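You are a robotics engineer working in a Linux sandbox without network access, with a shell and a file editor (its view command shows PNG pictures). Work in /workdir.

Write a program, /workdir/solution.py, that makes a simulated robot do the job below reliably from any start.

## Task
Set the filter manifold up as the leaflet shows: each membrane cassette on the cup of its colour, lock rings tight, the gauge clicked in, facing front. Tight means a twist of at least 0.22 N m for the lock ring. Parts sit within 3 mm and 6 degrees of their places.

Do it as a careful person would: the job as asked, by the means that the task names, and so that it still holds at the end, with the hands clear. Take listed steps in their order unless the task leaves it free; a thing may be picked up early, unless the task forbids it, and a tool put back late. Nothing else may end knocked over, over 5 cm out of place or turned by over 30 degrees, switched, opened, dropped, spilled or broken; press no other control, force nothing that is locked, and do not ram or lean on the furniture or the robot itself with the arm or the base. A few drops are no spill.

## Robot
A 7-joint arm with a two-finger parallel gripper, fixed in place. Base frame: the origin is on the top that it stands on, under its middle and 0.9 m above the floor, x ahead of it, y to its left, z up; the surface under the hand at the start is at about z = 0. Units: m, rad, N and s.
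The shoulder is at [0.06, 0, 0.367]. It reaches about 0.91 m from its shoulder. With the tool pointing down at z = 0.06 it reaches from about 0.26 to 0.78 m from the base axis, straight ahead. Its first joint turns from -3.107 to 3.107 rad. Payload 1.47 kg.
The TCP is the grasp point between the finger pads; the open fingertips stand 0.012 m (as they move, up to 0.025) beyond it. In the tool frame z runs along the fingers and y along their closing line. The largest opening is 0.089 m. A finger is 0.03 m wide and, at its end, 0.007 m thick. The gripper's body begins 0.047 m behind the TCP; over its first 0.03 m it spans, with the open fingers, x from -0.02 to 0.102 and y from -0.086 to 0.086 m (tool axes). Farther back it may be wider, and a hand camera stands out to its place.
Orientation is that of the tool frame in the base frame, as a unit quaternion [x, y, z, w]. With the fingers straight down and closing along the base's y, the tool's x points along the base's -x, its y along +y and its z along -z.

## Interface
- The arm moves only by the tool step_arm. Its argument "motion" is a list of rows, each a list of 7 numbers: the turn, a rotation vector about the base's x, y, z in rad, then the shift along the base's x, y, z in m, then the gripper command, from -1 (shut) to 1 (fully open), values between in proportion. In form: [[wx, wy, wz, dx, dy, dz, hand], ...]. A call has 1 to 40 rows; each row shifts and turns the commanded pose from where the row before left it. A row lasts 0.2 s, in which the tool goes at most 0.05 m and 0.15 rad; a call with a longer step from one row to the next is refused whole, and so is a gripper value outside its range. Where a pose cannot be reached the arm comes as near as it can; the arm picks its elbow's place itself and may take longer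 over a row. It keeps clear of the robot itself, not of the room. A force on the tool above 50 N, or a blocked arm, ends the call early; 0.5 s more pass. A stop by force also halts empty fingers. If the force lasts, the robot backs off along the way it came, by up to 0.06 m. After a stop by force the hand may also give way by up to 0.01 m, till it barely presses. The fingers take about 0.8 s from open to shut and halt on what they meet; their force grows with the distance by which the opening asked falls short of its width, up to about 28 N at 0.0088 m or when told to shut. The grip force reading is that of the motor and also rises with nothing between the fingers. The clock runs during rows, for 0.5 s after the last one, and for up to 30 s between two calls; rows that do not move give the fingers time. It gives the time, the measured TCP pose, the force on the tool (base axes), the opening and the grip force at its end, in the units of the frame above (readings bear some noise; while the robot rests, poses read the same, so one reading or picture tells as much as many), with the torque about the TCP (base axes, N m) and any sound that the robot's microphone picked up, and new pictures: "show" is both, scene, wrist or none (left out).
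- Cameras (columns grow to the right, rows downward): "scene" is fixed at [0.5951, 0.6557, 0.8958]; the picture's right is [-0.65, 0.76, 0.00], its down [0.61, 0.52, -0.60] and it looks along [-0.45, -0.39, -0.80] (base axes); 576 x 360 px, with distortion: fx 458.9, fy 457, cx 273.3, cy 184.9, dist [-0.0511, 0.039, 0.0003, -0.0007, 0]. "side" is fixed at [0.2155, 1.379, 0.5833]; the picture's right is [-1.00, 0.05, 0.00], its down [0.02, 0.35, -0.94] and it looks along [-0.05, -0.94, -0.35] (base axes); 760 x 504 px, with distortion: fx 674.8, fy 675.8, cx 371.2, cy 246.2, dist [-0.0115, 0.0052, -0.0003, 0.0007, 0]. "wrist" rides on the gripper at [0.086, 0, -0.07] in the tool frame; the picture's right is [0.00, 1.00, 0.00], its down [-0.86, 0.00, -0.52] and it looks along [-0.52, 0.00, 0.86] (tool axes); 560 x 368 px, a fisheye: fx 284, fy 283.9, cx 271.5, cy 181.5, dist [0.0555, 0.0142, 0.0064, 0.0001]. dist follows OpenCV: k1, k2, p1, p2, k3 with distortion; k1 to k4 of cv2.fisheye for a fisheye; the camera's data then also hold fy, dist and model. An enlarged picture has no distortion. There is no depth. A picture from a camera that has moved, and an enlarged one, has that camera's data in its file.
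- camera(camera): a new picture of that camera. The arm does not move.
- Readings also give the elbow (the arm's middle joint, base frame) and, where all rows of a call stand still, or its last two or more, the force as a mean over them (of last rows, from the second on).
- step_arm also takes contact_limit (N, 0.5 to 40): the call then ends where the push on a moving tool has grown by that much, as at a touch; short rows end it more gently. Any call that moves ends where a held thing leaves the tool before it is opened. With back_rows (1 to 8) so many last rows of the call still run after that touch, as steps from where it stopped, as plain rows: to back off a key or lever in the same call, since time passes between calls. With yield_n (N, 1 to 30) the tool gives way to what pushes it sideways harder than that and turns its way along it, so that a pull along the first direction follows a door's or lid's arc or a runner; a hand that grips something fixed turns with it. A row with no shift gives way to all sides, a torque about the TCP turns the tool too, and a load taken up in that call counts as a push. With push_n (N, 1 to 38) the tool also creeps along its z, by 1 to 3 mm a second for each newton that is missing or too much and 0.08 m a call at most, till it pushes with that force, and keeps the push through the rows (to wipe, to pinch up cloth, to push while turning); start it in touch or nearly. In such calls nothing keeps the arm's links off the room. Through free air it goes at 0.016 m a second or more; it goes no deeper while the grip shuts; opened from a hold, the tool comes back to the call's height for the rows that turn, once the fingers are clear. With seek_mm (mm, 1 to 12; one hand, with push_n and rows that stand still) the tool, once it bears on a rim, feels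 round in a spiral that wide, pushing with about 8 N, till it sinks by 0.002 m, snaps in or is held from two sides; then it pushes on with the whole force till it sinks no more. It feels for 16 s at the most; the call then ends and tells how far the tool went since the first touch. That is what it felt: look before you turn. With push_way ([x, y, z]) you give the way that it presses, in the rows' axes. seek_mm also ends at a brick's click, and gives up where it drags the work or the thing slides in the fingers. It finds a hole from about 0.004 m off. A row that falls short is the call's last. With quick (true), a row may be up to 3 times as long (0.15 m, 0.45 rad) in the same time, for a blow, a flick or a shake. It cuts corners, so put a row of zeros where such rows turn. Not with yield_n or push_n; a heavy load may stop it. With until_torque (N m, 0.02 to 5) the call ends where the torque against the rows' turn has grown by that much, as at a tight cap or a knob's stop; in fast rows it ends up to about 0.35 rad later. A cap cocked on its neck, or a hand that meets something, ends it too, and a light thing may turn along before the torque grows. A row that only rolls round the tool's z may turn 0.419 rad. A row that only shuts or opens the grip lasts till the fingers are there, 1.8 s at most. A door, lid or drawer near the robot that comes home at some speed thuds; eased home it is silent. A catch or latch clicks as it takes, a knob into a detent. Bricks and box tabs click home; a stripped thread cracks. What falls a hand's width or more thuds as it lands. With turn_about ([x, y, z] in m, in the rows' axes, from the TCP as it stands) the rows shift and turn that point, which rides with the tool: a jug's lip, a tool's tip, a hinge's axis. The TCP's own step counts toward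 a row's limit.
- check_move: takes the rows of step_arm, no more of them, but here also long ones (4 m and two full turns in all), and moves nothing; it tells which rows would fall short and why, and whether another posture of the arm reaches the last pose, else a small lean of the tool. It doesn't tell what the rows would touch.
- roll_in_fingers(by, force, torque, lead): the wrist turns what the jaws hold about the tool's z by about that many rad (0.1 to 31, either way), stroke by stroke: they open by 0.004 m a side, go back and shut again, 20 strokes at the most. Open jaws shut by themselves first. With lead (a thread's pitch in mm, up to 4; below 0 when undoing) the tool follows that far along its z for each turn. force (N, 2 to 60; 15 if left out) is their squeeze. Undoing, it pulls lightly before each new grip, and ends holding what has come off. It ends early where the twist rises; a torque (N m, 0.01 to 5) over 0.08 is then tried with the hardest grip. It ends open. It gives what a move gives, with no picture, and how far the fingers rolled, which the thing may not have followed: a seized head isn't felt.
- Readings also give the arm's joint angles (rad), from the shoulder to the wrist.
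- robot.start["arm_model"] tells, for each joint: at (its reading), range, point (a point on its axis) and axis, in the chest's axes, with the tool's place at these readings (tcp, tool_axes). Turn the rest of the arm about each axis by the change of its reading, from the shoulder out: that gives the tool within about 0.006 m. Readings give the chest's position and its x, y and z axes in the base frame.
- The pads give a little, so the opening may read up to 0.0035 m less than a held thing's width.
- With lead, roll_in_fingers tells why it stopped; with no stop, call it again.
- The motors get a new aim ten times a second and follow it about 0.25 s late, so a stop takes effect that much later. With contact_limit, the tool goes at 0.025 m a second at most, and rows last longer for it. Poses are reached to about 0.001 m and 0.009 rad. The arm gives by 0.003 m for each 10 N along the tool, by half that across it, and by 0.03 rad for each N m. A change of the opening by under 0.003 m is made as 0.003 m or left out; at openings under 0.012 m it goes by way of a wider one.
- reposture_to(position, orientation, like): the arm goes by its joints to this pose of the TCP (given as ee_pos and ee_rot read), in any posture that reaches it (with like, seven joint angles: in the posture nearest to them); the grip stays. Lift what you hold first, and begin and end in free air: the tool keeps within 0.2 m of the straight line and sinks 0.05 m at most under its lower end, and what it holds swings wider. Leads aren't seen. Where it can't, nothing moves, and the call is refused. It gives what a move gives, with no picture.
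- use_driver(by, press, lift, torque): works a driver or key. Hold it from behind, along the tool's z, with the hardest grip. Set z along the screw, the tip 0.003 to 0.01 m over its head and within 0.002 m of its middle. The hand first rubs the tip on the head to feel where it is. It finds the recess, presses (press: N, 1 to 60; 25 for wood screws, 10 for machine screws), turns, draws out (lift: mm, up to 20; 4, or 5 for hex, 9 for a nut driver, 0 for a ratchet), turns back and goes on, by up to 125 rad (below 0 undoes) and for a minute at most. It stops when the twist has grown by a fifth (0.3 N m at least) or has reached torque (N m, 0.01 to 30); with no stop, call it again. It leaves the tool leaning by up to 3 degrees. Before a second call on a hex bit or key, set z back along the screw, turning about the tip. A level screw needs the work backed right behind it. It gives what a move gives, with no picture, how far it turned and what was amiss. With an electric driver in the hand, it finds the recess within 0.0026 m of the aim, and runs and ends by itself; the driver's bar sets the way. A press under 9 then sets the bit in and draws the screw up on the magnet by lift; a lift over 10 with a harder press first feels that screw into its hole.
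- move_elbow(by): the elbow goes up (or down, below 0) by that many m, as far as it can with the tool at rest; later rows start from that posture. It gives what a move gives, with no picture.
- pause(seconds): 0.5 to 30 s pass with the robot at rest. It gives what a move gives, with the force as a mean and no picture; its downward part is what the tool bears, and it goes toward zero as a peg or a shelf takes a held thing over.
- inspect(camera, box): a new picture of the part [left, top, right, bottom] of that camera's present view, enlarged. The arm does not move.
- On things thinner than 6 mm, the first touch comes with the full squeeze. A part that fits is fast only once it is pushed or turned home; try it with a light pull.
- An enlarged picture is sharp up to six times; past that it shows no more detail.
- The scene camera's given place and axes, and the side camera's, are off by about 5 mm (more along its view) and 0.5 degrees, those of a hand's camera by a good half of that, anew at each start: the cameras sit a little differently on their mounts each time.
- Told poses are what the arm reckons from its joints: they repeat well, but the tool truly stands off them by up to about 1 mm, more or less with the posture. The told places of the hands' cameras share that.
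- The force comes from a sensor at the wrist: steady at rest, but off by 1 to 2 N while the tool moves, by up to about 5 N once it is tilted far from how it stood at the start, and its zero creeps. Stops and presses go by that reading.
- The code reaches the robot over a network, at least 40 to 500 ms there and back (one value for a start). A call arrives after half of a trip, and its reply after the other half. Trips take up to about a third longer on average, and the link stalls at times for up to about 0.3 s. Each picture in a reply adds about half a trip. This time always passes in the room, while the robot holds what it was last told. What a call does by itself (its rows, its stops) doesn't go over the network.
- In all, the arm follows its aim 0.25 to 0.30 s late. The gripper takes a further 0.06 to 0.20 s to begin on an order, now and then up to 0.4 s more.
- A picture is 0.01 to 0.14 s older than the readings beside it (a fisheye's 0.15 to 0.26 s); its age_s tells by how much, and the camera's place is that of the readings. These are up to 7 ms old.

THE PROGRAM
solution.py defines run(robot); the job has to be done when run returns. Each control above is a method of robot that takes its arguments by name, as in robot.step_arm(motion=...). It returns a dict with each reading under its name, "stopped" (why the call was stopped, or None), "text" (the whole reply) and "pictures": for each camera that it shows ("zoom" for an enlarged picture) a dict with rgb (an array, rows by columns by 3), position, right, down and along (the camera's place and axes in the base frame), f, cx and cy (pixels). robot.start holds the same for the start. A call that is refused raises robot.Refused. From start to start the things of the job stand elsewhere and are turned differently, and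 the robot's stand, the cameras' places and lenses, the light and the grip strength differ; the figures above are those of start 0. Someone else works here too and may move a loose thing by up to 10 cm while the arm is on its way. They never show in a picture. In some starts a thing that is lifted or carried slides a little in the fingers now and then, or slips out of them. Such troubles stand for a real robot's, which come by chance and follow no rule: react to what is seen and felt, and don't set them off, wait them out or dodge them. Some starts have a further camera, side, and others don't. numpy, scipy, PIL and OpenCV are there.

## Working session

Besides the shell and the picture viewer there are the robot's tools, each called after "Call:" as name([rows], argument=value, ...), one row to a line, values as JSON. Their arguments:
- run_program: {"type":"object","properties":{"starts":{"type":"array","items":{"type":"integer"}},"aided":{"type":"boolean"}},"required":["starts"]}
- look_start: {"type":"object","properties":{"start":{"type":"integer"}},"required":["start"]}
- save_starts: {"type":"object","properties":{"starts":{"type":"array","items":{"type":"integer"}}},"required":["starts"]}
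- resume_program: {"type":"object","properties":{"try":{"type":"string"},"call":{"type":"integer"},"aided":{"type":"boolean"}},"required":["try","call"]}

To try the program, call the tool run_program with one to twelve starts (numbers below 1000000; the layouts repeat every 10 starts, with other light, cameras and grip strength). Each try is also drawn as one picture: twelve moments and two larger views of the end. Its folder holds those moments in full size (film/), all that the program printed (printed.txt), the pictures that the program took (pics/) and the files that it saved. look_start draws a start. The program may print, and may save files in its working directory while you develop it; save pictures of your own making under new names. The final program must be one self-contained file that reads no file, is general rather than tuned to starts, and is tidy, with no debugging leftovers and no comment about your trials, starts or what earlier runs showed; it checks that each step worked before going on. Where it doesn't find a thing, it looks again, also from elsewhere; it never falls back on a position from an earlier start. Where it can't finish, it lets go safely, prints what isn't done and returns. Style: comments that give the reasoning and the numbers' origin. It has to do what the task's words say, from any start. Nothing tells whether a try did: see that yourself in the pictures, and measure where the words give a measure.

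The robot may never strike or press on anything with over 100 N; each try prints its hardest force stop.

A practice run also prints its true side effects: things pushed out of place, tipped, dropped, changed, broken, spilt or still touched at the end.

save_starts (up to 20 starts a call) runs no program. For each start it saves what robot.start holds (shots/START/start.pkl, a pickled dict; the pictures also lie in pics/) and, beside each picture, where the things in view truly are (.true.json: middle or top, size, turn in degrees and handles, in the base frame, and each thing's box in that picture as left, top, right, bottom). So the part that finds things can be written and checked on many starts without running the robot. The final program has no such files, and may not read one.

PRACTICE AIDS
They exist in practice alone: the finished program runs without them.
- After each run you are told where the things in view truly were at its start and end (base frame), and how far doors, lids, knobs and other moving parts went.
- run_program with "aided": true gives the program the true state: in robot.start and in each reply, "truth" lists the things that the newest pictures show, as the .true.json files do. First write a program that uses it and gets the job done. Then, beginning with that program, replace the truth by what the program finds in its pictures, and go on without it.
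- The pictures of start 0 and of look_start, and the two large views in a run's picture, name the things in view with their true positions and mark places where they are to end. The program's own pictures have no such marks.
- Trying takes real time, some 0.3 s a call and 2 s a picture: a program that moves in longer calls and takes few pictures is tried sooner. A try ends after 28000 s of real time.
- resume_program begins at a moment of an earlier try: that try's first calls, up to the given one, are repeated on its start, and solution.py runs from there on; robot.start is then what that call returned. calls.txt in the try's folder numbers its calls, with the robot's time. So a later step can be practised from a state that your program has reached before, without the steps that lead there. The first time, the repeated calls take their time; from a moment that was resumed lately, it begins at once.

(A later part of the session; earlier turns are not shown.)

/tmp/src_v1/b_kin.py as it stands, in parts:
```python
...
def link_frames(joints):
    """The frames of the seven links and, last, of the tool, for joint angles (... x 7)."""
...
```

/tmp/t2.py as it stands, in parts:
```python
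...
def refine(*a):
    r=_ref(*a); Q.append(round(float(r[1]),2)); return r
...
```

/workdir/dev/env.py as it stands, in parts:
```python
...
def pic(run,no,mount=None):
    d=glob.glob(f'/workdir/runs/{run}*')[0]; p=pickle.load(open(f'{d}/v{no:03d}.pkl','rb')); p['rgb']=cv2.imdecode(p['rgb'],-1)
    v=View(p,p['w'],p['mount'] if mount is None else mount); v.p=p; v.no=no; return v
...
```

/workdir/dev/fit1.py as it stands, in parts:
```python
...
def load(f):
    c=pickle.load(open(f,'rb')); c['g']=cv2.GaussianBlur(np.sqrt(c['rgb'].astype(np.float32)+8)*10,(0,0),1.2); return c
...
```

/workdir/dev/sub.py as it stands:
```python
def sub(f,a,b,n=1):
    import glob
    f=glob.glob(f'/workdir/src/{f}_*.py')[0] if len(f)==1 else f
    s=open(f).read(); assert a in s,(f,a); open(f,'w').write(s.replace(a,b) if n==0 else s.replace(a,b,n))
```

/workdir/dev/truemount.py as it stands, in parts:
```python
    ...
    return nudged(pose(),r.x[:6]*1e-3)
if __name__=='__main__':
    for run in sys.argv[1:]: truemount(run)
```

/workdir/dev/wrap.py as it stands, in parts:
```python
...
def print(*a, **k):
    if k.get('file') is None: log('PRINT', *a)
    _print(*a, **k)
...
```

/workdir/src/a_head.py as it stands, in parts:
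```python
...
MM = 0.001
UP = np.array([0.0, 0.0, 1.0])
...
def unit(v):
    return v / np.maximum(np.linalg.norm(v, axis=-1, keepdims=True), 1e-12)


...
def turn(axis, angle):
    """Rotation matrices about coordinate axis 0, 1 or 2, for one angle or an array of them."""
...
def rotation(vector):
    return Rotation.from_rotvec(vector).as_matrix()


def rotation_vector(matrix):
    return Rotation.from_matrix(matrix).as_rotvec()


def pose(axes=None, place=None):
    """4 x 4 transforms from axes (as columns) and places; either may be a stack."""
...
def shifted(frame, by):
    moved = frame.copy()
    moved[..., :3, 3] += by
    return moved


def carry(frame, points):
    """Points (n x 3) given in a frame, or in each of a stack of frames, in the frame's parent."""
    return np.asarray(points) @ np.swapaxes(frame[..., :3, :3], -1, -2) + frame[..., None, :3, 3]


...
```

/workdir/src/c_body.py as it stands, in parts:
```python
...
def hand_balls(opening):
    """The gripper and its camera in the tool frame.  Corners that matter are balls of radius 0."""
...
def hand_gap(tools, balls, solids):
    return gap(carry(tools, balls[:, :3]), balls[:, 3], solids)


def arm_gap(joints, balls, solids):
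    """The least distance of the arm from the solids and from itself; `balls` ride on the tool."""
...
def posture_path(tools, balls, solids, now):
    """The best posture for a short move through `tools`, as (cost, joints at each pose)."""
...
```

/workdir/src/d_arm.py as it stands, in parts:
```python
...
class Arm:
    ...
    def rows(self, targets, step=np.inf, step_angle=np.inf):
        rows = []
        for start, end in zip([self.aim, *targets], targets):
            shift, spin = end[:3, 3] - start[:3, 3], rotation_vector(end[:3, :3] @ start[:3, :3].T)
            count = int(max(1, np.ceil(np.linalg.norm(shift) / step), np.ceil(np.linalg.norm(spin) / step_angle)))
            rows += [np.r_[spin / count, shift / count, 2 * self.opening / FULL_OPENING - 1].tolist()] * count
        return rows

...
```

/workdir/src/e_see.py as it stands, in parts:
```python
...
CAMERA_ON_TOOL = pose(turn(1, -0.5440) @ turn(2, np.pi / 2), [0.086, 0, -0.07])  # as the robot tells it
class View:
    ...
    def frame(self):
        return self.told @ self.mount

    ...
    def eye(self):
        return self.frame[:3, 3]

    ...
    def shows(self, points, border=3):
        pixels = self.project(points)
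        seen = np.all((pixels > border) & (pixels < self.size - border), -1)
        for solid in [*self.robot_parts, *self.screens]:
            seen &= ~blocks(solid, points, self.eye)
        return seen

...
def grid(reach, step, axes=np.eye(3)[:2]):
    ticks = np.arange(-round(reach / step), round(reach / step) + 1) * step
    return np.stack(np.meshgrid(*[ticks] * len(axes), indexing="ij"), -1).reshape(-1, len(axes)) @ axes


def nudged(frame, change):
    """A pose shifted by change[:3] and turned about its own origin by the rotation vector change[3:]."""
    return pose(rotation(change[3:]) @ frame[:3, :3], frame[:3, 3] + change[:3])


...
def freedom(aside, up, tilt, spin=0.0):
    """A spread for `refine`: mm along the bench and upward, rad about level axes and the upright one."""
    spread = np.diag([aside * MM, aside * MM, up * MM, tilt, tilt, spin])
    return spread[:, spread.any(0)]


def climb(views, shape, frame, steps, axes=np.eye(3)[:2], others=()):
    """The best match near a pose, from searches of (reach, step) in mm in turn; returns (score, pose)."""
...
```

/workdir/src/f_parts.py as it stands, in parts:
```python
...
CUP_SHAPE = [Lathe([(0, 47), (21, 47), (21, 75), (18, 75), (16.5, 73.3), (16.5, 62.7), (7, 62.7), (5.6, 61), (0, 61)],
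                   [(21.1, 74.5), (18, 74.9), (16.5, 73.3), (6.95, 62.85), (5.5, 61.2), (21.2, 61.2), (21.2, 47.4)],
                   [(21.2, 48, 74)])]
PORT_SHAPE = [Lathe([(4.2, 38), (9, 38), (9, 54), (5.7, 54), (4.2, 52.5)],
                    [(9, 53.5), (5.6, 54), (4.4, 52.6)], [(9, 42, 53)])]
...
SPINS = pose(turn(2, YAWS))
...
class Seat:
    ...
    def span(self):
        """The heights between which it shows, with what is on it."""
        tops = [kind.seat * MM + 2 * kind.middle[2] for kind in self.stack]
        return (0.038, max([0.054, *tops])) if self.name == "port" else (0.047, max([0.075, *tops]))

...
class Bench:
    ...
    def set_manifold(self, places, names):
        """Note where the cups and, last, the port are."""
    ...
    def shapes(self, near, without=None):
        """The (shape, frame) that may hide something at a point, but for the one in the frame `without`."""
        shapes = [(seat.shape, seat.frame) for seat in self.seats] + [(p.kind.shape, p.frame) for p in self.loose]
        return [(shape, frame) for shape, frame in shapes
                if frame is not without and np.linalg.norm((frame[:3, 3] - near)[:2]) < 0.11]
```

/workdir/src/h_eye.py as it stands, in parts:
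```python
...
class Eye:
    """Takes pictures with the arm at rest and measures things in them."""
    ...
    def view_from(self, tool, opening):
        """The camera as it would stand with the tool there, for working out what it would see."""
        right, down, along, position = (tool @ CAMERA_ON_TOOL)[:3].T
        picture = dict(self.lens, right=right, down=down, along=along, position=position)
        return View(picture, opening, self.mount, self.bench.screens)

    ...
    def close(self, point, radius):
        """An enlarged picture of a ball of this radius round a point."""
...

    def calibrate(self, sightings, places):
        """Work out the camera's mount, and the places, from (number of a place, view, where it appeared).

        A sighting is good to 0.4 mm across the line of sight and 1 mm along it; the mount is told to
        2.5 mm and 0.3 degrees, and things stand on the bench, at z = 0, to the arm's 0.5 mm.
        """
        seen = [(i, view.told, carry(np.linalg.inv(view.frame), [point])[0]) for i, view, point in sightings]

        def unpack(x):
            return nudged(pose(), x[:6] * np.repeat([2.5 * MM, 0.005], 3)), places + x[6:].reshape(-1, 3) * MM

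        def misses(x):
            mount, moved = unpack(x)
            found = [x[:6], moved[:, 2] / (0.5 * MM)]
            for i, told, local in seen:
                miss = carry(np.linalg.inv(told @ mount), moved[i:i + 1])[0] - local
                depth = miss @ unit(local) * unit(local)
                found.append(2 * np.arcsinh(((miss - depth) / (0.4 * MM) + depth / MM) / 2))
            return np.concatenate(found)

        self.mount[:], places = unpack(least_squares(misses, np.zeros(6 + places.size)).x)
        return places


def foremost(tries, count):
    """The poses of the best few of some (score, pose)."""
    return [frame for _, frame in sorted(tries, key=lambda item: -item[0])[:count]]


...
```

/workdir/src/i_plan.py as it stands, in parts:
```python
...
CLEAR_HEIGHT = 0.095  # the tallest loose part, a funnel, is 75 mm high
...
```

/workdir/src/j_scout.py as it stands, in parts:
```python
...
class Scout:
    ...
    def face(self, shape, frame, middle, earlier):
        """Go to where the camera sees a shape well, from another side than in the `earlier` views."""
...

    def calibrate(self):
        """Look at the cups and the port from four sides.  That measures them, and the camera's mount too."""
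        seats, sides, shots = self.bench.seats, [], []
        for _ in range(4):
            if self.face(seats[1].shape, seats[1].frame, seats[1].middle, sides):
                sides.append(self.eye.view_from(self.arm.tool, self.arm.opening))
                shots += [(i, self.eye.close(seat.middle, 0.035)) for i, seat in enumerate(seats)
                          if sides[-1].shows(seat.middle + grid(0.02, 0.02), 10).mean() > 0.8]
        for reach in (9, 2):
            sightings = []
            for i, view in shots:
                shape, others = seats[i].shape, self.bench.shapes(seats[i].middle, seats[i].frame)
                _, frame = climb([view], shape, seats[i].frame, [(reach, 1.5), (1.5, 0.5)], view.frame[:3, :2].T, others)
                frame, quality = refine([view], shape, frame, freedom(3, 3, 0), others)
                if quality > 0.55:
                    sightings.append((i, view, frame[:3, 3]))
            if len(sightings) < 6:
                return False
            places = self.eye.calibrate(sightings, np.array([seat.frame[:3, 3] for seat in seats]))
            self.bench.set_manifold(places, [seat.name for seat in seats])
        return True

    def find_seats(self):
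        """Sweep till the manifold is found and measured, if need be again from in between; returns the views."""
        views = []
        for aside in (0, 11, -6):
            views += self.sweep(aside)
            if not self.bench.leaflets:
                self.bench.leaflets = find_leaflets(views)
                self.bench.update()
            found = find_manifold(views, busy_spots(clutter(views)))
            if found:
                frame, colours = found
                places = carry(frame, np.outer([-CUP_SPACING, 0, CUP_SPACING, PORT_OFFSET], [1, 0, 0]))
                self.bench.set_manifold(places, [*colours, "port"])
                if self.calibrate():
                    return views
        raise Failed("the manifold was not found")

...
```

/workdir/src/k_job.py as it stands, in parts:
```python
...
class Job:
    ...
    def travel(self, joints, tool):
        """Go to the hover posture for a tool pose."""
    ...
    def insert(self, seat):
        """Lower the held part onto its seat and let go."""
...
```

Call:
run_program(starts=[30,36,22,24,25,28], aided=true)

```text
start 30: the program ran to its end; ended at 165 s after 149 calls; force stops 0; side effects: none; picture: runs/035_start30/film.png
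truly, at the start (base frame, m): filter manifold middle [0.26, 0.082, 0.038], turned -92.0 degrees; filter support middle [0.133, -0.146, 0.023], turned -107.0 degrees; blue membrane cassette middle [0.113, 0.269, 0.006], turned -69.0 degrees; filter funnel middle [0.233, 0.321, 0.038], turned -81.0 degrees; filter support middle [0.115, -0.203, 0.023], turned -107.0 degrees; yellow membrane cassette middle [0.088, 0.449, 0.006], turned -60.0 degrees; filter funnel middle [0.295, 0.318, 0.038], turned -108.0 degrees; filter support middle [0.098, -0.26, 0.023], turned -107.0 degrees; red membrane cassette middle [0.163, 0.292, 0.006], turned -80.0 degrees; filter funnel middle [0.164, 0.486, 0.038], turned -94.0 degrees; lock ring middle [0.227, -0.141, 0.016], turned -69.0 degrees; lock ring middle [0.326, -0.179, 0.016], turned -124.0 degrees; lock ring middle [0.233, -0.27, 0.016], turned -58.0 degrees; vacuum gauge middle [0.08, -0.318, 0.04], turned -107.0 degrees; filter manifold leaflet middle [0.506, 0.166, 0.133], turned -108.0 degrees
truly, at the end (base frame, m): filter manifold middle [0.26, 0.082, 0.038], turned -92.0 degrees; filter support middle [0.133, -0.146, 0.023], turned -107.0 degrees; blue membrane cassette middle [0.113, 0.269, 0.006], turned -69.0 degrees; filter funnel middle [0.233, 0.321, 0.038], turned -81.0 degrees; filter support middle [0.115, -0.203, 0.023], turned -107.0 degrees; yellow membrane cassette middle [0.088, 0.449, 0.006], turned -60.0 degrees; filter funnel middle [0.295, 0.318, 0.038], turned -108.0 degrees; filter support middle [0.098, -0.26, 0.023], turned -107.0 degrees; red membrane cassette middle [0.163, 0.292, 0.006], turned -80.0 degrees; filter funnel middle [0.164, 0.486, 0.038], turned -94.0 degrees; lock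 ring middle [0.227, -0.141, 0.016], turned -69.0 degrees; lock ring middle [0.326, -0.179, 0.016], turned -124.0 degrees; lock ring middle [0.233, -0.27, 0.016], turned -58.0 degrees; vacuum gauge middle [0.08, -0.318, 0.04], turned -107.0 degrees; filter manifold leaflet middle [0.506, 0.166, 0.133], turned -108.0 degrees; stem holder middle [0.107, -0.232, 0.01], turned -107.0 degrees

start 36: the program ran to its end; ended at 192 s after 155 calls; force stops 0; side effects: none; picture: runs/035_start36/film.png
truly, at the start (base frame, m): filter manifold middle [0.232, 0.087, 0.038], turned -97.0 degrees; filter support middle [0.108, -0.162, 0.023], turned -114.0 degrees; blue membrane cassette middle [0.196, 0.378, 0.006], turned -78.0 degrees; filter funnel middle [0.243, 0.307, 0.038], turned -98.0 degrees; filter support middle [0.084, -0.217, 0.023], turned -114.0 degrees; yellow membrane cassette middle [0.256, 0.434, 0.006], turned -104.0 degrees; filter funnel middle [0.361, 0.415, 0.038], turned -92.0 degrees; filter support middle [0.06, -0.272, 0.023], turned -114.0 degrees; red membrane cassette middle [0.097, 0.258, 0.006], turned -119.0 degrees; filter funnel middle [0.226, 0.501, 0.038], turned -79.0 degrees; lock ring middle [0.376, -0.169, 0.016], turned -65.0 degrees; lock ring middle [0.214, -0.18, 0.016], turned -74.0 degrees; lock ring middle [0.223, -0.315, 0.016], turned -99.0 degrees; vacuum gauge middle [0.036, -0.327, 0.04], turned -114.0 degrees; ball pot middle [0.207, 0.632, 0.018], turned -82.0 degrees; lock nut middle [0.31, 0.68, 0.011], turned -90.0 degrees
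truly, at the end (base frame, m): filter manifold middle [0.232, 0.087, 0.038], turned -97.0 degrees; filter support middle [0.108, -0.162, 0.023], turned -114.0 degrees; blue membrane cassette middle [0.196, 0.378, 0.006], turned -78.0 degrees; filter funnel middle [0.243, 0.307, 0.038], turned -98.0 degrees; filter support middle [0.084, -0.217, 0.023], turned -114.0 degrees; yellow membrane cassette middle [0.256, 0.434, 0.006], turned -104.0 degrees; filter funnel middle [0.361, 0.415, 0.038], turned -92.0 degrees; filter support middle [0.06, -0.272, 0.023], turned -114.0 degrees; red membrane cassette middle [0.097, 0.258, 0.006], turned -119.0 degrees; filter funnel middle [0.226, 0.501, 0.038], turned -79.0 degrees; lock ring middle [0.376, -0.169, 0.016], turned -65.0 degrees; lock ring middle [0.214, -0.18, 0.016], turned -74.0 degrees; lock ring middle [0.223, -0.315, 0.016], turned -99.0 degrees; vacuum gauge middle [0.036, -0.327, 0.04], turned -114.0 degrees; filter manifold leaflet middle [0.482, 0.124, 0.133], turned -76.0 degrees; stem holder middle [0.072, -0.244, 0.01], turned -114.0 degrees

start 22: the program ran to its end; ended at 168 s after 139 calls; force stops 0; side effects: none; picture: runs/035_start22/film.png
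truly, at the start (base frame, m): filter manifold middle [0.472, -0.157, 0.038], turned -24.0 degrees; filter support middle [0.566, -0.394, 0.023], turned -26.0 degrees; blue membrane cassette middle [0.318, 0.112, 0.006], turned -36.0 degrees; filter funnel middle [0.355, 0.039, 0.038], turned -72.0 degrees; filter support middle [0.62, -0.42, 0.023], turned -26.0 degrees; yellow membrane cassette middle [0.201, 0.027, 0.006], turned -34.0 degrees; filter funnel middle [0.302, 0.186, 0.038], turned -53.0 degrees; filter support middle [0.673, -0.447, 0.023], turned -26.0 degrees; red membrane cassette middle [0.2, -0.067, 0.006], turned -8.0 degrees; filter funnel middle [0.195, 0.191, 0.038], turned -49.0 degrees; lock ring middle [0.728, -0.179, 0.016], turned -57.0 degrees; lock ring middle [0.691, -0.264, 0.016], turned -57.0 degrees; lock ring middle [0.837, -0.268, 0.016], turned -56.0 degrees; vacuum gauge middle [0.727, -0.473, 0.04], turned -26.0 degrees; filter manifold leaflet middle [0.63, 0.102, 0.133], turned -38.0 degrees
truly, at the end (base frame, m): filter manifold middle [0.472, -0.157, 0.038], turned -24.0 degrees; filter support middle [0.566, -0.394, 0.023], turned -26.0 degrees; blue membrane cassette middle [0.318, 0.112, 0.006], turned -36.0 degrees; filter funnel middle [0.355, 0.039, 0.038], turned -72.0 degrees; filter support middle [0.62, -0.42, 0.023], turned -26.0 degrees; yellow membrane cassette middle [0.201, 0.027, 0.006], turned -34.0 degrees; filter funnel middle [0.302, 0.186, 0.038], turned -53.0 degrees; filter support middle [0.673, -0.447, 0.023], turned -26.0 degrees; red membrane cassette middle [0.2, -0.067, 0.006], turned -8.0 degrees; filter funnel middle [0.195, 0.191, 0.038], turned -49.0 degrees; lock ring middle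 [0.728, -0.179, 0.016], turned -57.0 degrees; lock ring middle [0.691, -0.264, 0.016], turned -57.0 degrees; lock ring middle [0.837, -0.268, 0.016], turned -56.0 degrees; vacuum gauge middle [0.727, -0.473, 0.04], turned -26.0 degrees; filter manifold leaflet middle [0.63, 0.102, 0.133], turned -38.0 degrees; stem holder middle [0.647, -0.434, 0.01], turned -26.0 degrees

start 24: the program ran to its end; ended at 181 s after 144 calls; force stops 0; side effects: none; picture: runs/035_start24/film.png
truly, at the start (base frame, m): filter manifold middle [0.286, 0.244, 0.038], turned -88.0 degrees; filter support middle [0.189, 0.069, 0.023], turned -94.0 degrees; blue membrane cassette middle [0.279, 0.538, 0.006], turned -94.0 degrees; filter funnel middle [0.131, 0.42, 0.038], turned -98.0 degrees; filter support middle [0.184, 0.009, 0.023], turned -94.0 degrees; yellow membrane cassette middle [0.081, 0.58, 0.006], turned -91.0 degrees; filter funnel middle [0.298, 0.456, 0.038], turned -70.0 degrees; filter support middle [0.18, -0.051, 0.023], turned -94.0 degrees; red membrane cassette middle [0.119, 0.489, 0.006], turned -97.0 degrees; filter funnel middle [0.388, 0.608, 0.038], turned -115.0 degrees; lock ring middle [0.3, 0.018, 0.016], turned -91.0 degrees; lock ring middle [0.305, -0.051, 0.016], turned -92.0 degrees; lock ring middle [0.39, -0.093, 0.016], turned -78.0 degrees; vacuum gauge middle [0.176, -0.111, 0.04], turned -94.0 degrees; filter manifold leaflet middle [0.502, 0.203, 0.133], turned -99.0 degrees
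truly, at the end (base frame, m): filter manifold middle [0.286, 0.244, 0.038], turned -88.0 degrees; filter support middle [0.189, 0.069, 0.023], turned -94.0 degrees; blue membrane cassette middle [0.279, 0.538, 0.006], turned -94.0 degrees; filter funnel middle [0.131, 0.42, 0.038], turned -98.0 degrees; filter support middle [0.184, 0.009, 0.023], turned -94.0 degrees; yellow membrane cassette middle [0.081, 0.58, 0.006], turned -91.0 degrees; filter funnel middle [0.298, 0.456, 0.038], turned -70.0 degrees; filter support middle [0.18, -0.051, 0.023], turned -94.0 degrees; red membrane cassette middle [0.119, 0.489, 0.006], turned -97.0 degrees; filter funnel middle [0.388, 0.608, 0.038], turned -115.0 degrees; lock ring middle [0.3, 0.018, 0.016], turned -91.0 degrees; lock ring middle [0.305, -0.051, 0.016], turned -92.0 degrees; lock ring middle [0.39, -0.093, 0.016], turned -78.0 degrees; vacuum gauge middle [0.176, -0.111, 0.04], turned -94.0 degrees; filter manifold leaflet middle [0.502, 0.203, 0.133], turned -99.0 degrees; stem holder middle [0.182, -0.021, 0.01], turned -94.0 degrees

start 25: the program ran to its end; ended at 232 s after 143 calls; force stops 0; side effects: none; picture: runs/035_start25/film.png
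truly, at the start (base frame, m): filter manifold middle [0.313, 0.261, 0.038], turned -87.0 degrees; filter support middle [0.2, 0.154, 0.023], turned -93.0 degrees; blue membrane cassette middle [0.078, 0.515, 0.006], turned -56.0 degrees; filter funnel middle [0.267, 0.519, 0.038], turned -119.0 degrees; filter support middle [0.198, 0.094, 0.023], turned -93.0 degrees; yellow membrane cassette middle [0.122, 0.612, 0.006], turned -114.0 degrees; filter funnel middle [0.236, 0.589, 0.038], turned -51.0 degrees; filter support middle [0.195, 0.034, 0.023], turned -93.0 degrees; red membrane cassette middle [0.14, 0.44, 0.006], turned -88.0 degrees; filter funnel middle [0.297, 0.674, 0.038], turned -66.0 degrees; lock ring middle [0.359, 0.027, 0.016], turned -84.0 degrees; lock ring middle [0.312, -0.052, 0.016], turned -109.0 degrees; lock ring middle [0.184, -0.177, 0.016], turned -94.0 degrees; vacuum gauge middle [0.192, -0.026, 0.04], turned -93.0 degrees; filter manifold leaflet middle [0.551, 0.237, 0.133], turned -93.0 degrees; stem holder middle [0.196, 0.064, 0.01], turned -93.0 degrees
truly, at the end (base frame, m): filter manifold middle [0.313, 0.261, 0.038], turned -87.0 degrees; filter support middle [0.2, 0.154, 0.023], turned -93.0 degrees; blue membrane cassette middle [0.078, 0.515, 0.006], turned -56.0 degrees; filter funnel middle [0.267, 0.519, 0.038], turned -119.0 degrees; filter support middle [0.198, 0.094, 0.023], turned -93.0 degrees; yellow membrane cassette middle [0.122, 0.612, 0.006], turned -114.0 degrees; filter funnel middle [0.236, 0.589, 0.038], turned -51.0 degrees; filter support middle [0.195, 0.034, 0.023], turned -93.0 degrees; red membrane cassette middle [0.14, 0.44, 0.006], turned -88.0 degrees; filter funnel middle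 [0.297, 0.674, 0.038], turned -66.0 degrees; lock ring middle [0.359, 0.027, 0.016], turned -84.0 degrees; lock ring middle [0.312, -0.052, 0.016], turned -109.0 degrees; vacuum gauge middle [0.192, -0.026, 0.04], turned -93.0 degrees; filter manifold leaflet middle [0.551, 0.237, 0.133], turned -93.0 degrees; stem holder middle [0.196, 0.064, 0.01], turned -93.0 degrees

start 28: the program ran to its end; ended at 213 s after 141 calls; force stops 0; side effects: none; picture: runs/035_start28/film.png
truly, at the start (base frame, m): filter manifold middle [0.224, -0.21, 0.038], turned -109.0 degrees; filter support middle [0.148, -0.435, 0.023], turned -75.0 degrees; blue membrane cassette middle [0.173, 0.053, 0.006], turned -54.0 degrees; filter funnel middle [0.369, 0.007, 0.038], turned -103.0 degrees; filter support middle [0.164, -0.493, 0.023], turned -75.0 degrees; yellow membrane cassette middle [0.31, 0.105, 0.006], turned -52.0 degrees; filter funnel middle [0.236, 0.089, 0.038], turned -91.0 degrees; filter support middle [0.18, -0.55, 0.023], turned -75.0 degrees; red membrane cassette middle [0.292, 0.028, 0.006], turned -90.0 degrees; filter funnel middle [0.384, 0.166, 0.038], turned -105.0 degrees; lock ring middle [0.383, -0.433, 0.016], turned -79.0 degrees; lock ring middle [0.298, -0.509, 0.016], turned -113.0 degrees; lock ring middle [0.369, -0.654, 0.016], turned -101.0 degrees; vacuum gauge middle [0.196, -0.608, 0.04], turned -75.0 degrees; lock nut middle [0.31, 0.38, 0.011], turned -90.0 degrees; filter manifold leaflet middle [0.569, -0.326, 0.133], turned -102.0 degrees
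truly, at the end (base frame, m): filter manifold middle [0.224, -0.21, 0.038], turned -109.0 degrees; filter support middle [0.148, -0.435, 0.023], turned -75.0 degrees; blue membrane cassette middle [0.173, 0.053, 0.006], turned -54.0 degrees; filter funnel middle [0.369, 0.007, 0.038], turned -103.0 degrees; filter support middle [0.164, -0.493, 0.023], turned -75.0 degrees; yellow membrane cassette middle [0.31, 0.105, 0.006], turned -52.0 degrees; filter funnel middle [0.236, 0.089, 0.038], turned -91.0 degrees; filter support middle [0.18, -0.55, 0.023], turned -75.0 degrees; red membrane cassette middle [0.292, 0.028, 0.006], turned -90.0 degrees; filter funnel middle [0.384, 0.166, 0.038], turned -105.0 degrees; lock ring middle [0.383, -0.433, 0.016], turned -79.0 degrees; lock ring middle [0.298, -0.509, 0.016], turned -113.0 degrees; lock ring middle [0.369, -0.654, 0.016], turned -101.0 degrees; vacuum gauge middle [0.196, -0.608, 0.04], turned -75.0 degrees; stem holder middle [0.172, -0.522, 0.01], turned -75.0 degrees; filter manifold leaflet middle [0.569, -0.326, 0.133], turned -102.0 degrees
```

```bash
cd /workdir; grep -h "spin\|Trace\|Error" runs/035*/log.txt; cat > /tmp/c1.py <<'E'
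exec(open('/workdir/dev/env.py').read())
np.set_printoptions(precision=1,suppress=True)
D={}
for d in sorted(glob.glob('/workdir/runs/035*')):
    run=d.split('/')[-1]; C=pickle.load(open(d+'/cal.pkl','rb')); rows=[]
    for tag,i,no,q,tool in C['out']:
        v=pic(run,no,pose()); shape=PORT_SHAPE if i==3 else CUP_SHAPE
        _,fr=climb([v],shape,C['seats'][i],[(9,1.5),(1.5,.5)],v.frame[:3,:2].T)
        fr,qq=refine([v],shape,fr,freedom(3,3,0)); fr,qq=refine([v],shape,fr,freedom(3,3,0))
        top=fr[:3,3]+(0.05 if i==3 else .07)*UP
        rows.append(dict(tag=tag,i=i,q=q,tool=tool,told=v.told,local=carry(np.linalg.inv(v.frame),[top])[0],foot=carry(np.linalg.inv(v.frame),[fr[:3,3]])[0],quality=qq,p=fr[:3,3]))
    D[run]=(rows,np.array(C['seats'])[:,:3,3]); print(run,len(rows),[(r['tag'][0][0]+str(r['tag'][1]),r['i'],round(float(r['quality']),2)) for r in rows if r['quality']<.7], {t:sum(r['tag']==t for r in rows) for t in dict.fromkeys(r['tag'] for r in rows)})
pickle.dump(D,open('/tmp/cal.pkl','wb'))
E
python /tmp/c1.py
```

```text
[86 122s] spin low 5
[112 142s] spin high 5
[92 132s] spin low 5
[116 154s] spin high 5
[91 162s] spin low 5
[115 192s] spin high 5
[88 146s] spin low 5
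[113 176s] spin high 5
[94 120s] spin low 5
[120 141s] spin high 5
[100 143s] spin low 5
[125 165s] spin high 5
035_start22 53 [('l0', 3, 0.5)] {('face', 0): 4, ('face', 1): 2, ('face', 2): 4, ('face', 3): 3, ('face', 4): 4, ('face', 5): 3, ('low', 0): 16, ('high', 0): 17}
035_start24 54 [('f2', 3, 0.52), ('f3', 3, 0.34), ('l0', 3, 0.55)] {('face', 0): 4, ('face', 1): 3, ('face', 2): 4, ('face', 3): 4, ('face', 4): 4, ('face', 5): 3, ('low', 0): 14, ('high', 0): 18}
035_start25 53 [('f2', 3, 0.54), ('f3', 3, 0.22), ('l0', 3, 0.58)] {('face', 0): 4, ('face', 1): 3, ('face', 2): 4, ('face', 3): 4, ('face', 4): 3, ('face', 5): 3, ('low', 0): 14, ('high', 0): 18}
035_start28 53 [('l0', 3, 0.49)] {('face', 0): 4, ('face', 1): 3, ('face', 2): 4, ('face', 3): 2, ('face', 4): 4, ('face', 5): 4, ('low', 0): 14, ('high', 0): 18}
035_start30 53 [('f1', 2, 0.22), ('f3', 3, 0.25), ('l0', 2, 0.25), ('l0', 3, 0.14)] {('face', 0): 4, ('face', 1): 3, ('face', 2): 4, ('face', 3): 3, ('face', 4): 4, ('face', 5): 2, ('low', 0): 15, ('high', 0): 18}
035_start36 54 [('f1', 3, 0.56), ('f2', 3, 0.59), ('f3', 2, 0.2), ('f3', 3, 0.13), ('f4', 2, 0.25), ('f4', 3, 0.15), ('l0', 3, 0.11), ('l0', 3, 0.16), ('h0', 2, 0.27), ('h0', 3, 0.18), ('h0', 3, 0.18)] {('face', 0): 4, ('face', 1): 4, ('face', 2): 4, ('face', 3): 4, ('face', 4): 4, ('face', 5): 2, ('low', 0): 14, ('high', 0): 18}
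```

```bash
cd /workdir; cat > /tmp/c2.py <<'E'
exec(open('/workdir/dev/env.py').read())
np.set_printoptions(precision=1,suppress=True)
D=pickle.load(open('/tmp/cal.pkl','rb'))
def fit(rows,places,joint=0.,pose_t=0.,pose_r=0.,sig=.15,depth=.6,focal=0.,mt=2.5,mr=5.,group=lambda r:r['tag'] if r['tag'][0]!='face' else r['tag']):
    rows=[r for r in rows if r['quality']>.6]; G=list(dict.fromkeys(group(r) for r in rows)); gi=np.array([G.index(group(r)) for r in rows])
    I=np.array([r['i'] for r in rows]); Q=np.array([r['q'] for r in rows]); T=np.array([r['told'] for r in rows]); Lc=np.array([r['local'] for r in rows])
    H=np.where(I==3,.05,.07); fk=link_frames(Q)[-1]; u=unit(Lc); dist=np.linalg.norm(Lc,axis=1)[:,None]; tool=np.array([r['tool'] for r in rows])
    def miss(x):
        m=nudged(pose(),x[:6]*np.repeat([mt,mr],3)*1e-3); P=places+x[6:18].reshape(4,3)*MM
        g=link_frames(Q+x[18:25]*joint*1e-3)[-1]@np.linalg.inv(fk)
        n=x[26:].reshape(-1,6)[gi]; R=Rotation.from_rotvec(n[:,3:]*pose_r*1e-3).as_matrix()
        C=g@T@m; C=pose(R@C[:,:3,:3],C[:,:3,3]+n[:,:3]*pose_t*MM)
        d=np.einsum('nji,nj->ni',C[:,:3,:3],P[I]+H[:,None]*UP-C[:,:3,3])-Lc*[1+x[25]*focal,1+x[25]*focal,1]
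        dd=np.sum(d*u,1)[:,None]*u
        return (d-dd)/MM,dd/MM,P,m
    def res(x):
        a,b,P,m=miss(x); return np.r_[x[:6],x[6:18]/10,x[18:],P[:,2]/(.5*MM),(2*np.arcsinh((a/sig+b/depth)*(.25/dist)/2)).ravel()]
    x=least_squares(res,np.zeros(26+6*len(G))).x; a,b,P,m=miss(x)
    return dict(m=m,mt=m[:3,3]*1e3,mr=rotation_vector(m[:3,:3])*1e3,joint=x[18:25]*joint,P=P,lat=np.sqrt((a**2).sum(1).mean()),dep=np.sqrt((b**2).sum(1).mean()),f=x[25]*focal*1e3,n=x[26:].reshape(-1,6)*np.repeat([pose_t,pose_r],3),a=a,rows=rows)
if __name__=='__main__':
  for run,(rows,places) in D.items():
    print(run)
    for name,k in (('plain',{}),('joint',dict(joint=2)),('joint+f',dict(joint=2,focal=.004)),('pose',dict(pose_t=.5,pose_r=2)),('pose+f',dict(pose_t=.5,pose_r=2,focal=.004))):
        r=fit(rows,places,**k); print(f"  {name:8s}",r['mt'],r['mr'],f"lat {r['lat']:.2f} dep {r['dep']:.2f} f {r['f']:.1f}",r['joint'] if 'joint' in k else r['n'].std(0),r['P'][:,2]*1e3,np.linalg.norm(np.diff(r['P'],axis=0),axis=1)*1e3)
E
python /tmp/c2.py
```

```text
035_start22
  plain    [ 0.5 -0.7  1.3] [ 4.6 -3.2 -2.6] lat 0.21 dep 0.70 f 0.0 [0. 0. 0. 0. 0. 0.] [ 0.2  0.2  0.1 -0.4] [90.3 90.3 52.1]
  joint    [ 0.5 -0.9  1.6] [ 4.2 -3.3 -2.4] lat 0.21 dep 0.66 f 0.0 [ 0.1 -0.7 -1.5  0.3  0.  -1.4 -0.3] [ 0.   0.1  0.2 -0.2] [90.3 90.3 52.2]
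  joint+f  [ 0.6 -0.6  1.1] [ 4.6 -3.5 -2.1] lat 0.19 dep 0.62 f -2.5 [ 0.1  0.  -2.2  0.3 -0.  -0.9 -0.2] [ 0.1  0.1  0.1 -0.3] [90.2 90.1 52.1]
  pose     [ 0.6 -0.4  1. ] [ 5.5 -3.6 -2.3] lat 0.09 dep 0.47 f -0.0 [0.2 0.2 0.2 0.5 0.3 0.5] [ 0.2  0.2  0.1 -0.4] [90.3 90.4 52.3]
  pose+f   [ 0.6 -0.4  1. ] [ 5.5 -3.6 -2.3] lat 0.09 dep 0.48 f -0.2 [0.2 0.2 0.2 0.5 0.3 0.5] [ 0.2  0.2  0.1 -0.4] [90.3 90.3 52.3]
035_start24
  plain    [ 0.1 -2.1 -2.7] [-1.3  0.9 -1.3] lat 0.19 dep 0.43 f 0.0 [0. 0. 0. 0. 0. 0.] [-0.   0.   0.1 -0.1] [90.4 90.3 52.2]
  joint    [ 0.1 -2.3 -2.6] [-1.7  0.5 -0.8] lat 0.14 dep 0.36 f 0.0 [ 0.   0.4 -1.2 -0.8 -0.6 -1.4 -0. ] [ 0.1  0.1  0.  -0.3] [90.4 90.4 52.2]
  joint+f  [ 0.1 -2.2 -2.8] [-1.7  0.5 -0.9] lat 0.14 dep 0.36 f -1.0 [ 0.   0.5 -1.2 -0.4 -0.6 -1.5 -0. ] [ 0.1  0.1  0.  -0.2] [90.3 90.3 52.1]
  pose     [ 0.  -2.  -2.9] [-1.1  1.  -1.4] lat 0.08 dep 0.27 f -0.0 [0.2 0.2 0.2 0.3 0.5 0.3] [ 0.1  0.   0.  -0.2] [90.4 90.4 52.2]
  pose+f   [ 0.  -2.  -2.9] [-1.   1.  -1.4] lat 0.08 dep 0.27 f -0.4 [0.2 0.2 0.2 0.3 0.4 0.3] [ 0.1  0.   0.  -0.2] [90.4 90.4 52.2]
035_start25
  plain    [-2.3 -0.3 -1. ] [-4.4  2.  -2. ] lat 0.24 dep 0.55 f 0.0 [0. 0. 0. 0. 0. 0.] [-0.   0.   0.1 -0.1] [90.3 90.2 52.1]
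  joint    [-2.2 -0.8 -0.2] [-4.3  1.5 -1.3] lat 0.20 dep 0.34 f 0.0 [-0.  -1.8  0.1 -1.9 -0.6  1.  -0.5] [ 0.2  0.1 -0.  -0.3] [90.4 90.4 52.1]
  joint+f  [-2.2 -0.8 -0.2] [-4.3  1.5 -1.3] lat 0.20 dep 0.34 f 0.0 [-0.  -1.8  0.1 -1.9 -0.6  1.  -0.5] [ 0.2  0.1 -0.  -0.3] [90.4 90.4 52.1]
  pose     [-2.2  0.1 -1.2] [-3.2  1.5 -1. ] lat 0.12 dep 0.28 f -0.0 [0.2 0.2 0.2 0.3 0.4 0.4] [ 0.1  0.1  0.  -0.2] [90.3 90.4 52.3]
  pose+f   [-2.2  0.1 -1.2] [-3.3  1.6 -1. ] lat 0.12 dep 0.27 f 0.6 [0.2 0.2 0.2 0.3 0.5 0.4] [ 0.1  0.1  0.  -0.2] [90.4 90.4 52.3]
035_start28
  plain    [ 0.9  0.9 -0.4] [ 1.6  1.  -2.2] lat 0.29 dep 0.61 f 0.0 [0. 0. 0. 0. 0. 0.] [ 0.2  0.  -0.2 -0.4] [90.2 90.2 52. ]
  joint    [1.1 0.5 0.1] [ 0.8 -0.1 -1. ] lat 0.21 dep 0.44 f 0.0 [ 0.1 -1.8 -2.4  0.4 -1.6 -0.4 -0.1] [-0.2 -0.3 -0.3 -0.5] [90.2 90.3 52.2]
  joint+f  [ 1.2  0.8 -0.4] [ 1.3 -0.4 -0.7] lat 0.19 dep 0.43 f -2.8 [ 0.1 -1.2 -2.   0.8 -1.7 -0.1  0. ] [-0.  -0.1 -0.3 -0.4] [90.  90.1 52. ]
  pose     [ 1.   0.9 -0.8] [ 0.8  0.5 -2.3] lat 0.10 dep 0.25 f -0.0 [0.2 0.2 0.2 0.6 0.4 0.2] [ 0.1  0.1  0.  -0.2] [90.3 90.4 52.2]
  pose+f   [ 1.   0.9 -0.8] [ 0.8  0.5 -2.3] lat 0.10 dep 0.25 f -0.2 [0.2 0.2 0.2 0.6 0.4 0.2] [ 0.1  0.1  0.  -0.2] [90.3 90.4 52.2]
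035_start30
  plain    [ 2.1 -1.7  4.2] [ 0.5 -0.1 -0.2] lat 1.46 dep 0.92 f 0.0 [0. 0. 0. 0. 0. 0.] [ 0.  -0.1  0.1  0. ] [90.2 91.7 52. ]
  joint    [ 1.9 -2.5  5.2] [-0.4  1.2  3.7] lat 0.27 dep 0.76 f 0.0 [ 0.1  0.1 -5.5 -1.5  3.5  1.3  0.4] [-0.8 -0.6 -0.5 -0.8] [90.4 90.4 52.3]
  joint+f  [ 1.9 -2.3  4.7] [-0.1  1.2  3.9] lat 0.23 dep 0.78 f -4.4 [ 0.1 -0.3 -6.2 -0.7  3.4  1.5  0.5] [-0.5 -0.3 -0.3 -0.4] [90.1 90.1 52.1]
  pose     [ 2.2 -1.7  4.1] [ 0.7 -0.2  4.4] lat 0.14 dep 0.51 f 0.0 [0.8 0.5 0.4 1.6 1.8 1.2] [-0.4 -0.   0.4  0.1] [90.4 90.5 52.5]
  pose+f   [ 2.2 -1.6  4.1] [ 0.9 -0.1  4.3] lat 0.14 dep 0.51 f -1.3 [0.8 0.5 0.4 1.7 1.8 1.1] [-0.4  0.   0.4  0.1] [90.3 90.4 52.4]
035_start36
  plain    [1.9 1.8 0.5] [-7.8  2.8  2. ] lat 0.37 dep 0.57 f 0.0 [0. 0. 0. 0. 0. 0.] [ 0.1 -0.   0.1 -0.1] [90.2 90.3 52.1]
  joint    [1.8 1.5 1.1] [-7.8  3.3  0. ] lat 0.19 dep 0.40 f 0.0 [ 0.1 -0.8 -0.5 -1.1  0.3  0.4 -0.2] [-0.5 -0.5 -0.4 -0.4] [90.4 90.4 52.1]
  joint+f  [1.8 1.6 0.9] [-7.6  3.4 -0. ] lat 0.19 dep 0.40 f -1.5 [ 0.1 -0.8 -0.6 -0.8  0.3  0.6 -0.2] [-0.3 -0.3 -0.2 -0.3] [90.3 90.2 52. ]
  pose     [2.  2.2 0.3] [-6.5  2.5  1.9] lat 0.08 dep 0.28 f -0.0 [0.2 0.3 0.2 0.5 0.4 0.3] [-0.  -0.   0.1  0. ] [90.4 90.4 52.1]
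  pose+f   [2.  2.2 0.3] [-6.6  2.5  1.9] lat 0.08 dep 0.28 f 0.5 [0.2 0.3 0.2 0.5 0.4 0.3] [-0.  -0.   0.1  0. ] [90.5 90.5 52.2]
```

```bash
cd /workdir; cat > /tmp/c3.py <<'E'
__name__='x'; exec(open('/tmp/c2.py').read())
pts=carry(np.linalg.inv(CAMERA_ON_TOOL),np.array([[0,0,.02],[0,0,.1],[.086-.25*np.sin(.7),0,-.07+.25*np.cos(.7)]]))
def nth(rows,tag,ks):
    R=[r for r in rows if r['tag'][0]==tag]; qs=sorted({round(r['q'][6],1) for r in R}); return [r for r in R if round(r['q'][6],1) in [qs[k] for k in ks]]
K=dict(pose_t=.5,pose_r=2)
sets={'face6':lambda R:[r for r in R if r['tag'][0]=='face'],'low5':lambda R:nth(R,'low',range(5)),'low3':lambda R:nth(R,'low',[0,2,4]),'low3n':lambda R:nth(R,'low',[1,2,3]),'high5':lambda R:nth(R,'high',range(5)),
 'l3h3':lambda R:nth(R,'low',[0,2,4])+nth(R,'high',[0,2,4]),'l3h2':lambda R:nth(R,'low',[0,2,4])+nth(R,'high',[1,3]),'l3f2':lambda R:nth(R,'low',[0,2,4])+[r for r in R if r['tag'] in (('face',0),('face',2))]}
ref={run:fit(rows,places,**K) for run,(rows,places) in D.items()}
for name,f in sets.items():
  for kn,k in (('pose',K),('plain',dict(sig=.4,depth=1))):
    out=[]
    for run,(rows,places) in D.items():
        r=fit(f(rows),places,**k); e=(carry(r['m'],pts)-carry(ref[run]['m'],pts))@CAMERA_ON_TOOL[:3,:3].T*1e3
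        out.append(np.r_[np.linalg.norm(e[:,:2],axis=1),abs(e[1,2]),np.linalg.norm(r['mr']-ref[run]['mr'])])
    print(f'{name:6s} {kn:6s}',np.round(np.mean(out,0),2).tolist(),np.round(np.max(out,0),2).tolist())
r=ref['035_start30']; print(r['n']); print([ (x['tag'],x['q'].round(1)) for x in r['rows'] if x['i']==1])
E
python /tmp/c3.py
```

```text
face6  pose   [0.4, 0.41, 0.38, 0.07, 1.75] [0.82, 1.01, 0.94, 0.14, 2.98]
face6  plain  [0.31, 0.32, 0.3, 0.15, 2.18] [0.82, 0.94, 0.86, 0.37, 5.39]
low5   pose   [0.07, 0.06, 0.18, 0.24, 2.44] [0.1, 0.12, 0.42, 0.39, 5.01]
low5   plain  [0.05, 0.05, 0.18, 0.24, 2.24] [0.06, 0.13, 0.41, 0.41, 4.86]
low3   pose   [0.09, 0.1, 0.21, 0.3, 2.86] [0.16, 0.17, 0.45, 0.51, 5.17]
low3   plain  [0.1, 0.12, 0.25, 0.29, 3.36] [0.17, 0.16, 0.44, 0.6, 4.87]
low3n  pose   [0.12, 0.09, 0.17, 0.29, 2.78] [0.19, 0.17, 0.5, 0.46, 4.94]
low3n  plain  [0.14, 0.09, 0.17, 0.29, 2.68] [0.19, 0.18, 0.47, 0.41, 4.57]
high5  pose   [0.25, 0.13, 0.19, 0.16, 2.61] [0.35, 0.19, 0.34, 0.57, 4.76]
high5  plain  [0.2, 0.11, 0.2, 0.15, 2.55] [0.48, 0.24, 0.35, 0.46, 4.55]
l3h3   pose   [0.06, 0.04, 0.2, 0.1, 2.36] [0.22, 0.14, 0.6, 0.16, 7.39]
l3h3   plain  [0.15, 0.1, 0.44, 0.19, 5.41] [0.28, 0.31, 1.95, 0.34, 22.16]
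l3h2   pose   [0.07, 0.05, 0.21, 0.15, 2.47] [0.17, 0.13, 0.54, 0.23, 6.61]
l3h2   plain  [0.1, 0.07, 0.32, 0.21, 4.66] [0.14, 0.21, 1.35, 0.36, 18.16]
l3f2   pose   [0.08, 0.09, 0.09, 0.13, 1.55] [0.19, 0.15, 0.14, 0.22, 2.4]
l3f2   plain  [0.16, 0.12, 0.16, 0.18, 2.52] [0.24, 0.17, 0.29, 0.37, 5.23]
[[ 0.4  0.1  0.7  1.9 -0.7  0.9]
 [-0.4 -0.1 -0.  -0.5  0.7  0.6]
 [-0.2  0.2 -0.1  0.2  0.2 -1. ]
 [-0.7 -0.5 -0.4 -0.8  1.  -1.3]
 [-1.  -0.1 -0.2 -1.4  4.3 -0.5]
 [ 1.1 -0.5  0.1 -1.  -2.4 -2.3]
 [ 1.3 -0.1 -0.4 -1.2 -0.9 -0.9]
 [-0.6  1.1  0.4  3.4 -0.6  1.4]]
[(('face', 0), array([ 0.1, -0.6, -0.2,  2.8, -0.2,  0.9,  1. ])), (('face', 1), array([ 0.3, -0.3, -0.2,  2.9,  0.2,  0.9,  0.5])), (('face', 2), array([ 0.4, -0.3,  0. ,  2.6,  0. ,  0.8, -0.1])), (('face', 3), array([ 0.5, -0.3,  0.1,  2.8, -0.2,  0.9, -0.4])), (('face', 4), array([ 1.1, -0.7,  0. ,  2.8, -0.3,  1.3, -0.9])), (('face', 5), array([-0.3, -0.2, -0.1,  2.9, -2.4, -0.5, -2.1])), (('low', 0), array([ 1.5,  0.2, -1.3,  2.6, -2.8, -0.5, -2.6])), (('low', 0), array([ 1.6,  0.2, -1.3,  2.7, -2.8, -0.5, -1.3])), (('low', 0), array([ 1.6,  0.2, -1.4,  2.7, -2.7, -0.5, -0. ])), (('low', 0), array([ 1.6,  0.2, -1.4,  2.7, -2.7, -0.5,  1.3])), (('low', 0), array([ 1.6,  0.2, -1.4,  2.7, -2.7, -0.5,  2.5])), (('high', 0), array([ 0.1, -1. , -0. ,  3. , -0. ,  1.1, -2.6])), (('high', 0), array([ 0.2, -1. , -0. ,  3. , -0. ,  1.1, -1.3])), (('high', 0), array([ 0.1, -1. ,  0. ,  3. ,  0. ,  1.1, -0. ])), (('high', 0), array([ 0.1, -1. ,  0. ,  3. ,  0. ,  1.1,  1.3])), (('high', 0), array([ 0.2, -1. , -0. ,  3. , -0. ,  1.1,  2.6]))]
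```

```bash
cd /workdir; cat > /tmp/p3.py <<'E'
import sys; sys.path.insert(0,'/workdir/dev')
from sub import sub
s=open('/workdir/src/h_eye.py').read()
a=s.index('    def calibrate(self, sightings'); b=s.index('def foremost')
s=s[:a]+'''    def calibrate(self, sightings, points):
        """Work out the camera's mount and some points of known height from (posture, point, view, where it appeared).

        Postures and points are given by their numbers.  A sighting is good to 0.2 mm across the line of sight and
        0.7 mm along it.  The mount is told to 2.5 mm and 0.3 degrees, and each posture to 0.5 mm and 0.1 degrees.
        """
        postures, numbers, views, places = zip(*sightings)
        told = np.array([view.told for view in views])
        local = np.array([carry(np.linalg.inv(view.frame), [place])[0] for view, place in zip(views, places)])

        def unpack(x):
            mount, errors, moves = np.split(x, [6, len(x) - points.size])
            errors = errors.reshape(-1, 6)[list(postures)]
            return (pose(rotation(0.005 * mount[3:]), 2.5 * MM * mount[:3]),
                    pose(rotation(0.002 * errors[:, 3:]), 0.5 * MM * errors[:, :3]),
                    points + moves.reshape(-1, 3) * [10, 10, 0.5] * MM)

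        def misses(x):
            mount, errors, moved = unpack(x)
            cameras = told @ mount
            miss = carry(pose(errors[:, :3, :3] @ cameras[:, :3, :3], (errors + cameras)[:, :3, 3]), local[:, None])
            miss = miss[:, 0] - moved[list(numbers)]
            sight = unit(moved[list(numbers)] - cameras[:, :3, 3])
            depth = np.sum(miss * sight, 1, keepdims=True) * sight
            return np.r_[x, 2 * np.arcsinh(((miss - depth) / 0.2 + depth / 0.7) / MM / 2).ravel()]

        self.mount[:], _, moved = unpack(least_squares(misses, np.zeros(12 + 6 * max(postures) + points.size)).x)
        return moved


'''+s[b:]
open('/workdir/src/h_eye.py','w').write(s)
s=open('/workdir/src/j_scout.py').read()
a=s.index('    def calibrate(self)'); b=s.index('    def find_seats')
s=s[:a]+'''    def spins_over(self, seat):
        """Postures with the hand upright 60 mm over a seat that differ only in the last joint, by thirds of a turn."""
        balls, solids = hand_balls(self.arm.opening), self.bench.solids()
        tools = shifted(seat.frame, (seat.span[1] + 0.06) * UP) @ SPINS[::3] @ pose(turn(1, np.pi))
        cost, path = min((posture_path(tool[None], balls, solids, self.arm.joints) for tool in tools),
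                         key=lambda found: found[0])
        spins = np.array([[*path[0, :6], angle] for angle in (-2.1, 0, 2.1)]) if np.isfinite(cost) else []
        return [q for q in spins if hand_gap(link_frames(q[None])[-1], balls, solids) > 5 * MM
                and arm_gap(q[None], balls, solids) > 0]

    def calibrate(self):
        """Measure the cups, the port and the camera's mount in five views; False if they aren't seen.

        Turning only the last joint keeps the arm's own error the same, and so shows to 0.1 mm where the tool's
        axis lies in the picture.  The views from the side tell the camera's turn about that axis.
        """
        def look(posture):
            sides.append(self.eye.view_from(self.arm.tool, self.arm.opening))
            return [(posture, i, self.eye.close(seat.middle, seat.size + 0.01)) for i, seat in enumerate(seats)
                    if sides[-1].shows(seat.middle + grid(0.02, 0.02), 10).mean() > 0.8]

        seats, sides, shots = self.bench.seats, [], []
        for joints in self.spins_over(seats[1]):
            if self.arm.travel(joints, hand_balls(self.arm.opening), self.bench.solids(), CLEAR_HEIGHT):
                shots += look(0)
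        for posture in range(1, 6 - len(sides)):
            if self.face(seats[1].shape, seats[1].frame, seats[1].middle, sides):
                shots += look(posture)
        heights = np.array([np.mean(seat.span) * UP for seat in seats])
        for reach in (9, 2):
            sightings = []
            for posture, i, view in shots:
                (shape, frame), *others = seats[i].layers + self.bench.shapes(seats[i].middle, seats[i].frame)
                across = view.frame[:3, :2].T
                _, frame = climb([view], shape, frame, [(reach, 1.5), (1.5, 0.5)], across, others)
                frame, quality = refine([view], shape, frame, freedom(3, 3, 0), others)
                if quality > 0.55:
                    sightings.append((posture, i, view, frame[:3, 3] + heights[i]))
            if len(sightings) < 6:
                return False
            middles = np.array([seat.frame[:3, 3] * [1, 1, 0] for seat in seats]) + heights
            self.bench.set_manifold(self.eye.calibrate(sightings, middles) - heights, [seat.name for seat in seats])
        return True

'''+s[b:]
open('/workdir/src/j_scout.py','w').write(s)
E
python /tmp/p3.py; cat > /tmp/c4.py <<'E'
__name__='x'; exec(open('/tmp/c2.py').read())
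pts=carry(np.linalg.inv(CAMERA_ON_TOOL),np.array([[0,0,.02],[0,0,.1],[.086-.25*np.sin(.7),0,-.07+.25*np.cos(.7)]]))
def nth(rows,tag,ks):
    R=[r for r in rows if r['tag'][0]==tag]; qs=sorted({round(r['q'][6],1) for r in R}); return [r for r in R if round(r['q'][6],1) in [qs[k] for k in ks]]
class V: pass
for run,(rows,places) in D.items():
    ref=fit(rows,places,pose_t=.5,pose_r=2); S=[]
    for r in nth(rows,'low',[0,2,4])+[r for r in rows if r['tag'] in (('face',0),('face',2))]:
        if r['quality']<.55: continue
        v=V(); v.told=v.frame=r['told']; S.append(({'low':0}.get(r['tag'][0],1+r['tag'][1]//2),r['i'],v,r['p']+(.046 if r['i']==3 else .061)*UP))
    e=V(); e.mount=pose(); t=time.time(); P=Eye.calibrate(e,S,places*[1,1,0]+np.outer([.061,.061,.061,.046],UP))
    d=(carry(e.mount,pts)-carry(ref['m'],pts))@CAMERA_ON_TOOL[:3,:3].T*1e3
    print(run,d.round(2).tolist(),((P-ref['P'])*1e3).round(1).tolist(),f'{time.time()-t:.1f}s')
E
python /tmp/c4.py
```

```text
035_start22 [[0.1, 0.01, 0.12], [-0.06, 0.1, 0.13], [-0.1, 0.1, -0.03]] [[0.1, 0.1, 61.0], [0.1, 0.1, 60.9], [0.1, 0.1, 61.1], [0.1, 0.3, 46.1]] 0.1s
035_start24 [[0.0, 0.0, -0.14], [0.06, 0.08, -0.14], [0.08, -0.01, -0.09]] [[-0.0, -0.1, 61.0], [-0.1, -0.1, 61.0], [-0.2, -0.1, 60.9], [-0.3, -0.1, 46.0]] 0.1s
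035_start25 [[0.18, -0.12, -0.0], [0.16, -0.08, -0.0], [0.15, -0.1, -0.03]] [[-0.1, -0.1, 60.9], [-0.1, -0.2, 61.0], [-0.3, -0.1, 61.0], [-0.3, -0.1, 46.1]] 0.1s
035_start28 [[0.04, 0.02, -0.13], [-0.0, 0.0, -0.13], [-0.01, -0.04, -0.17]] [[0.1, 0.3, 61.0], [0.1, 0.3, 61.0], [0.0, 0.3, 60.9], [0.0, 0.4, 46.0]] 0.1s
035_start30 [[0.1, 0.02, -0.24], [0.07, 0.11, -0.24], [0.07, 0.02, -0.27]] [[-0.6, 0.1, 61.1], [-0.7, 0.0, 61.1], [-0.8, 0.0, 61.0], [-1.0, -0.0, 46.0]] 0.1s
035_start36 [[0.07, 0.02, 0.19], [0.06, 0.01, 0.19], [0.06, 0.03, 0.18]] [[-0.1, 0.0, 61.0], [-0.1, 0.1, 60.9], [-0.1, 0.1, 60.9], [0.1, 0.2, 46.2]] 0.1s
```

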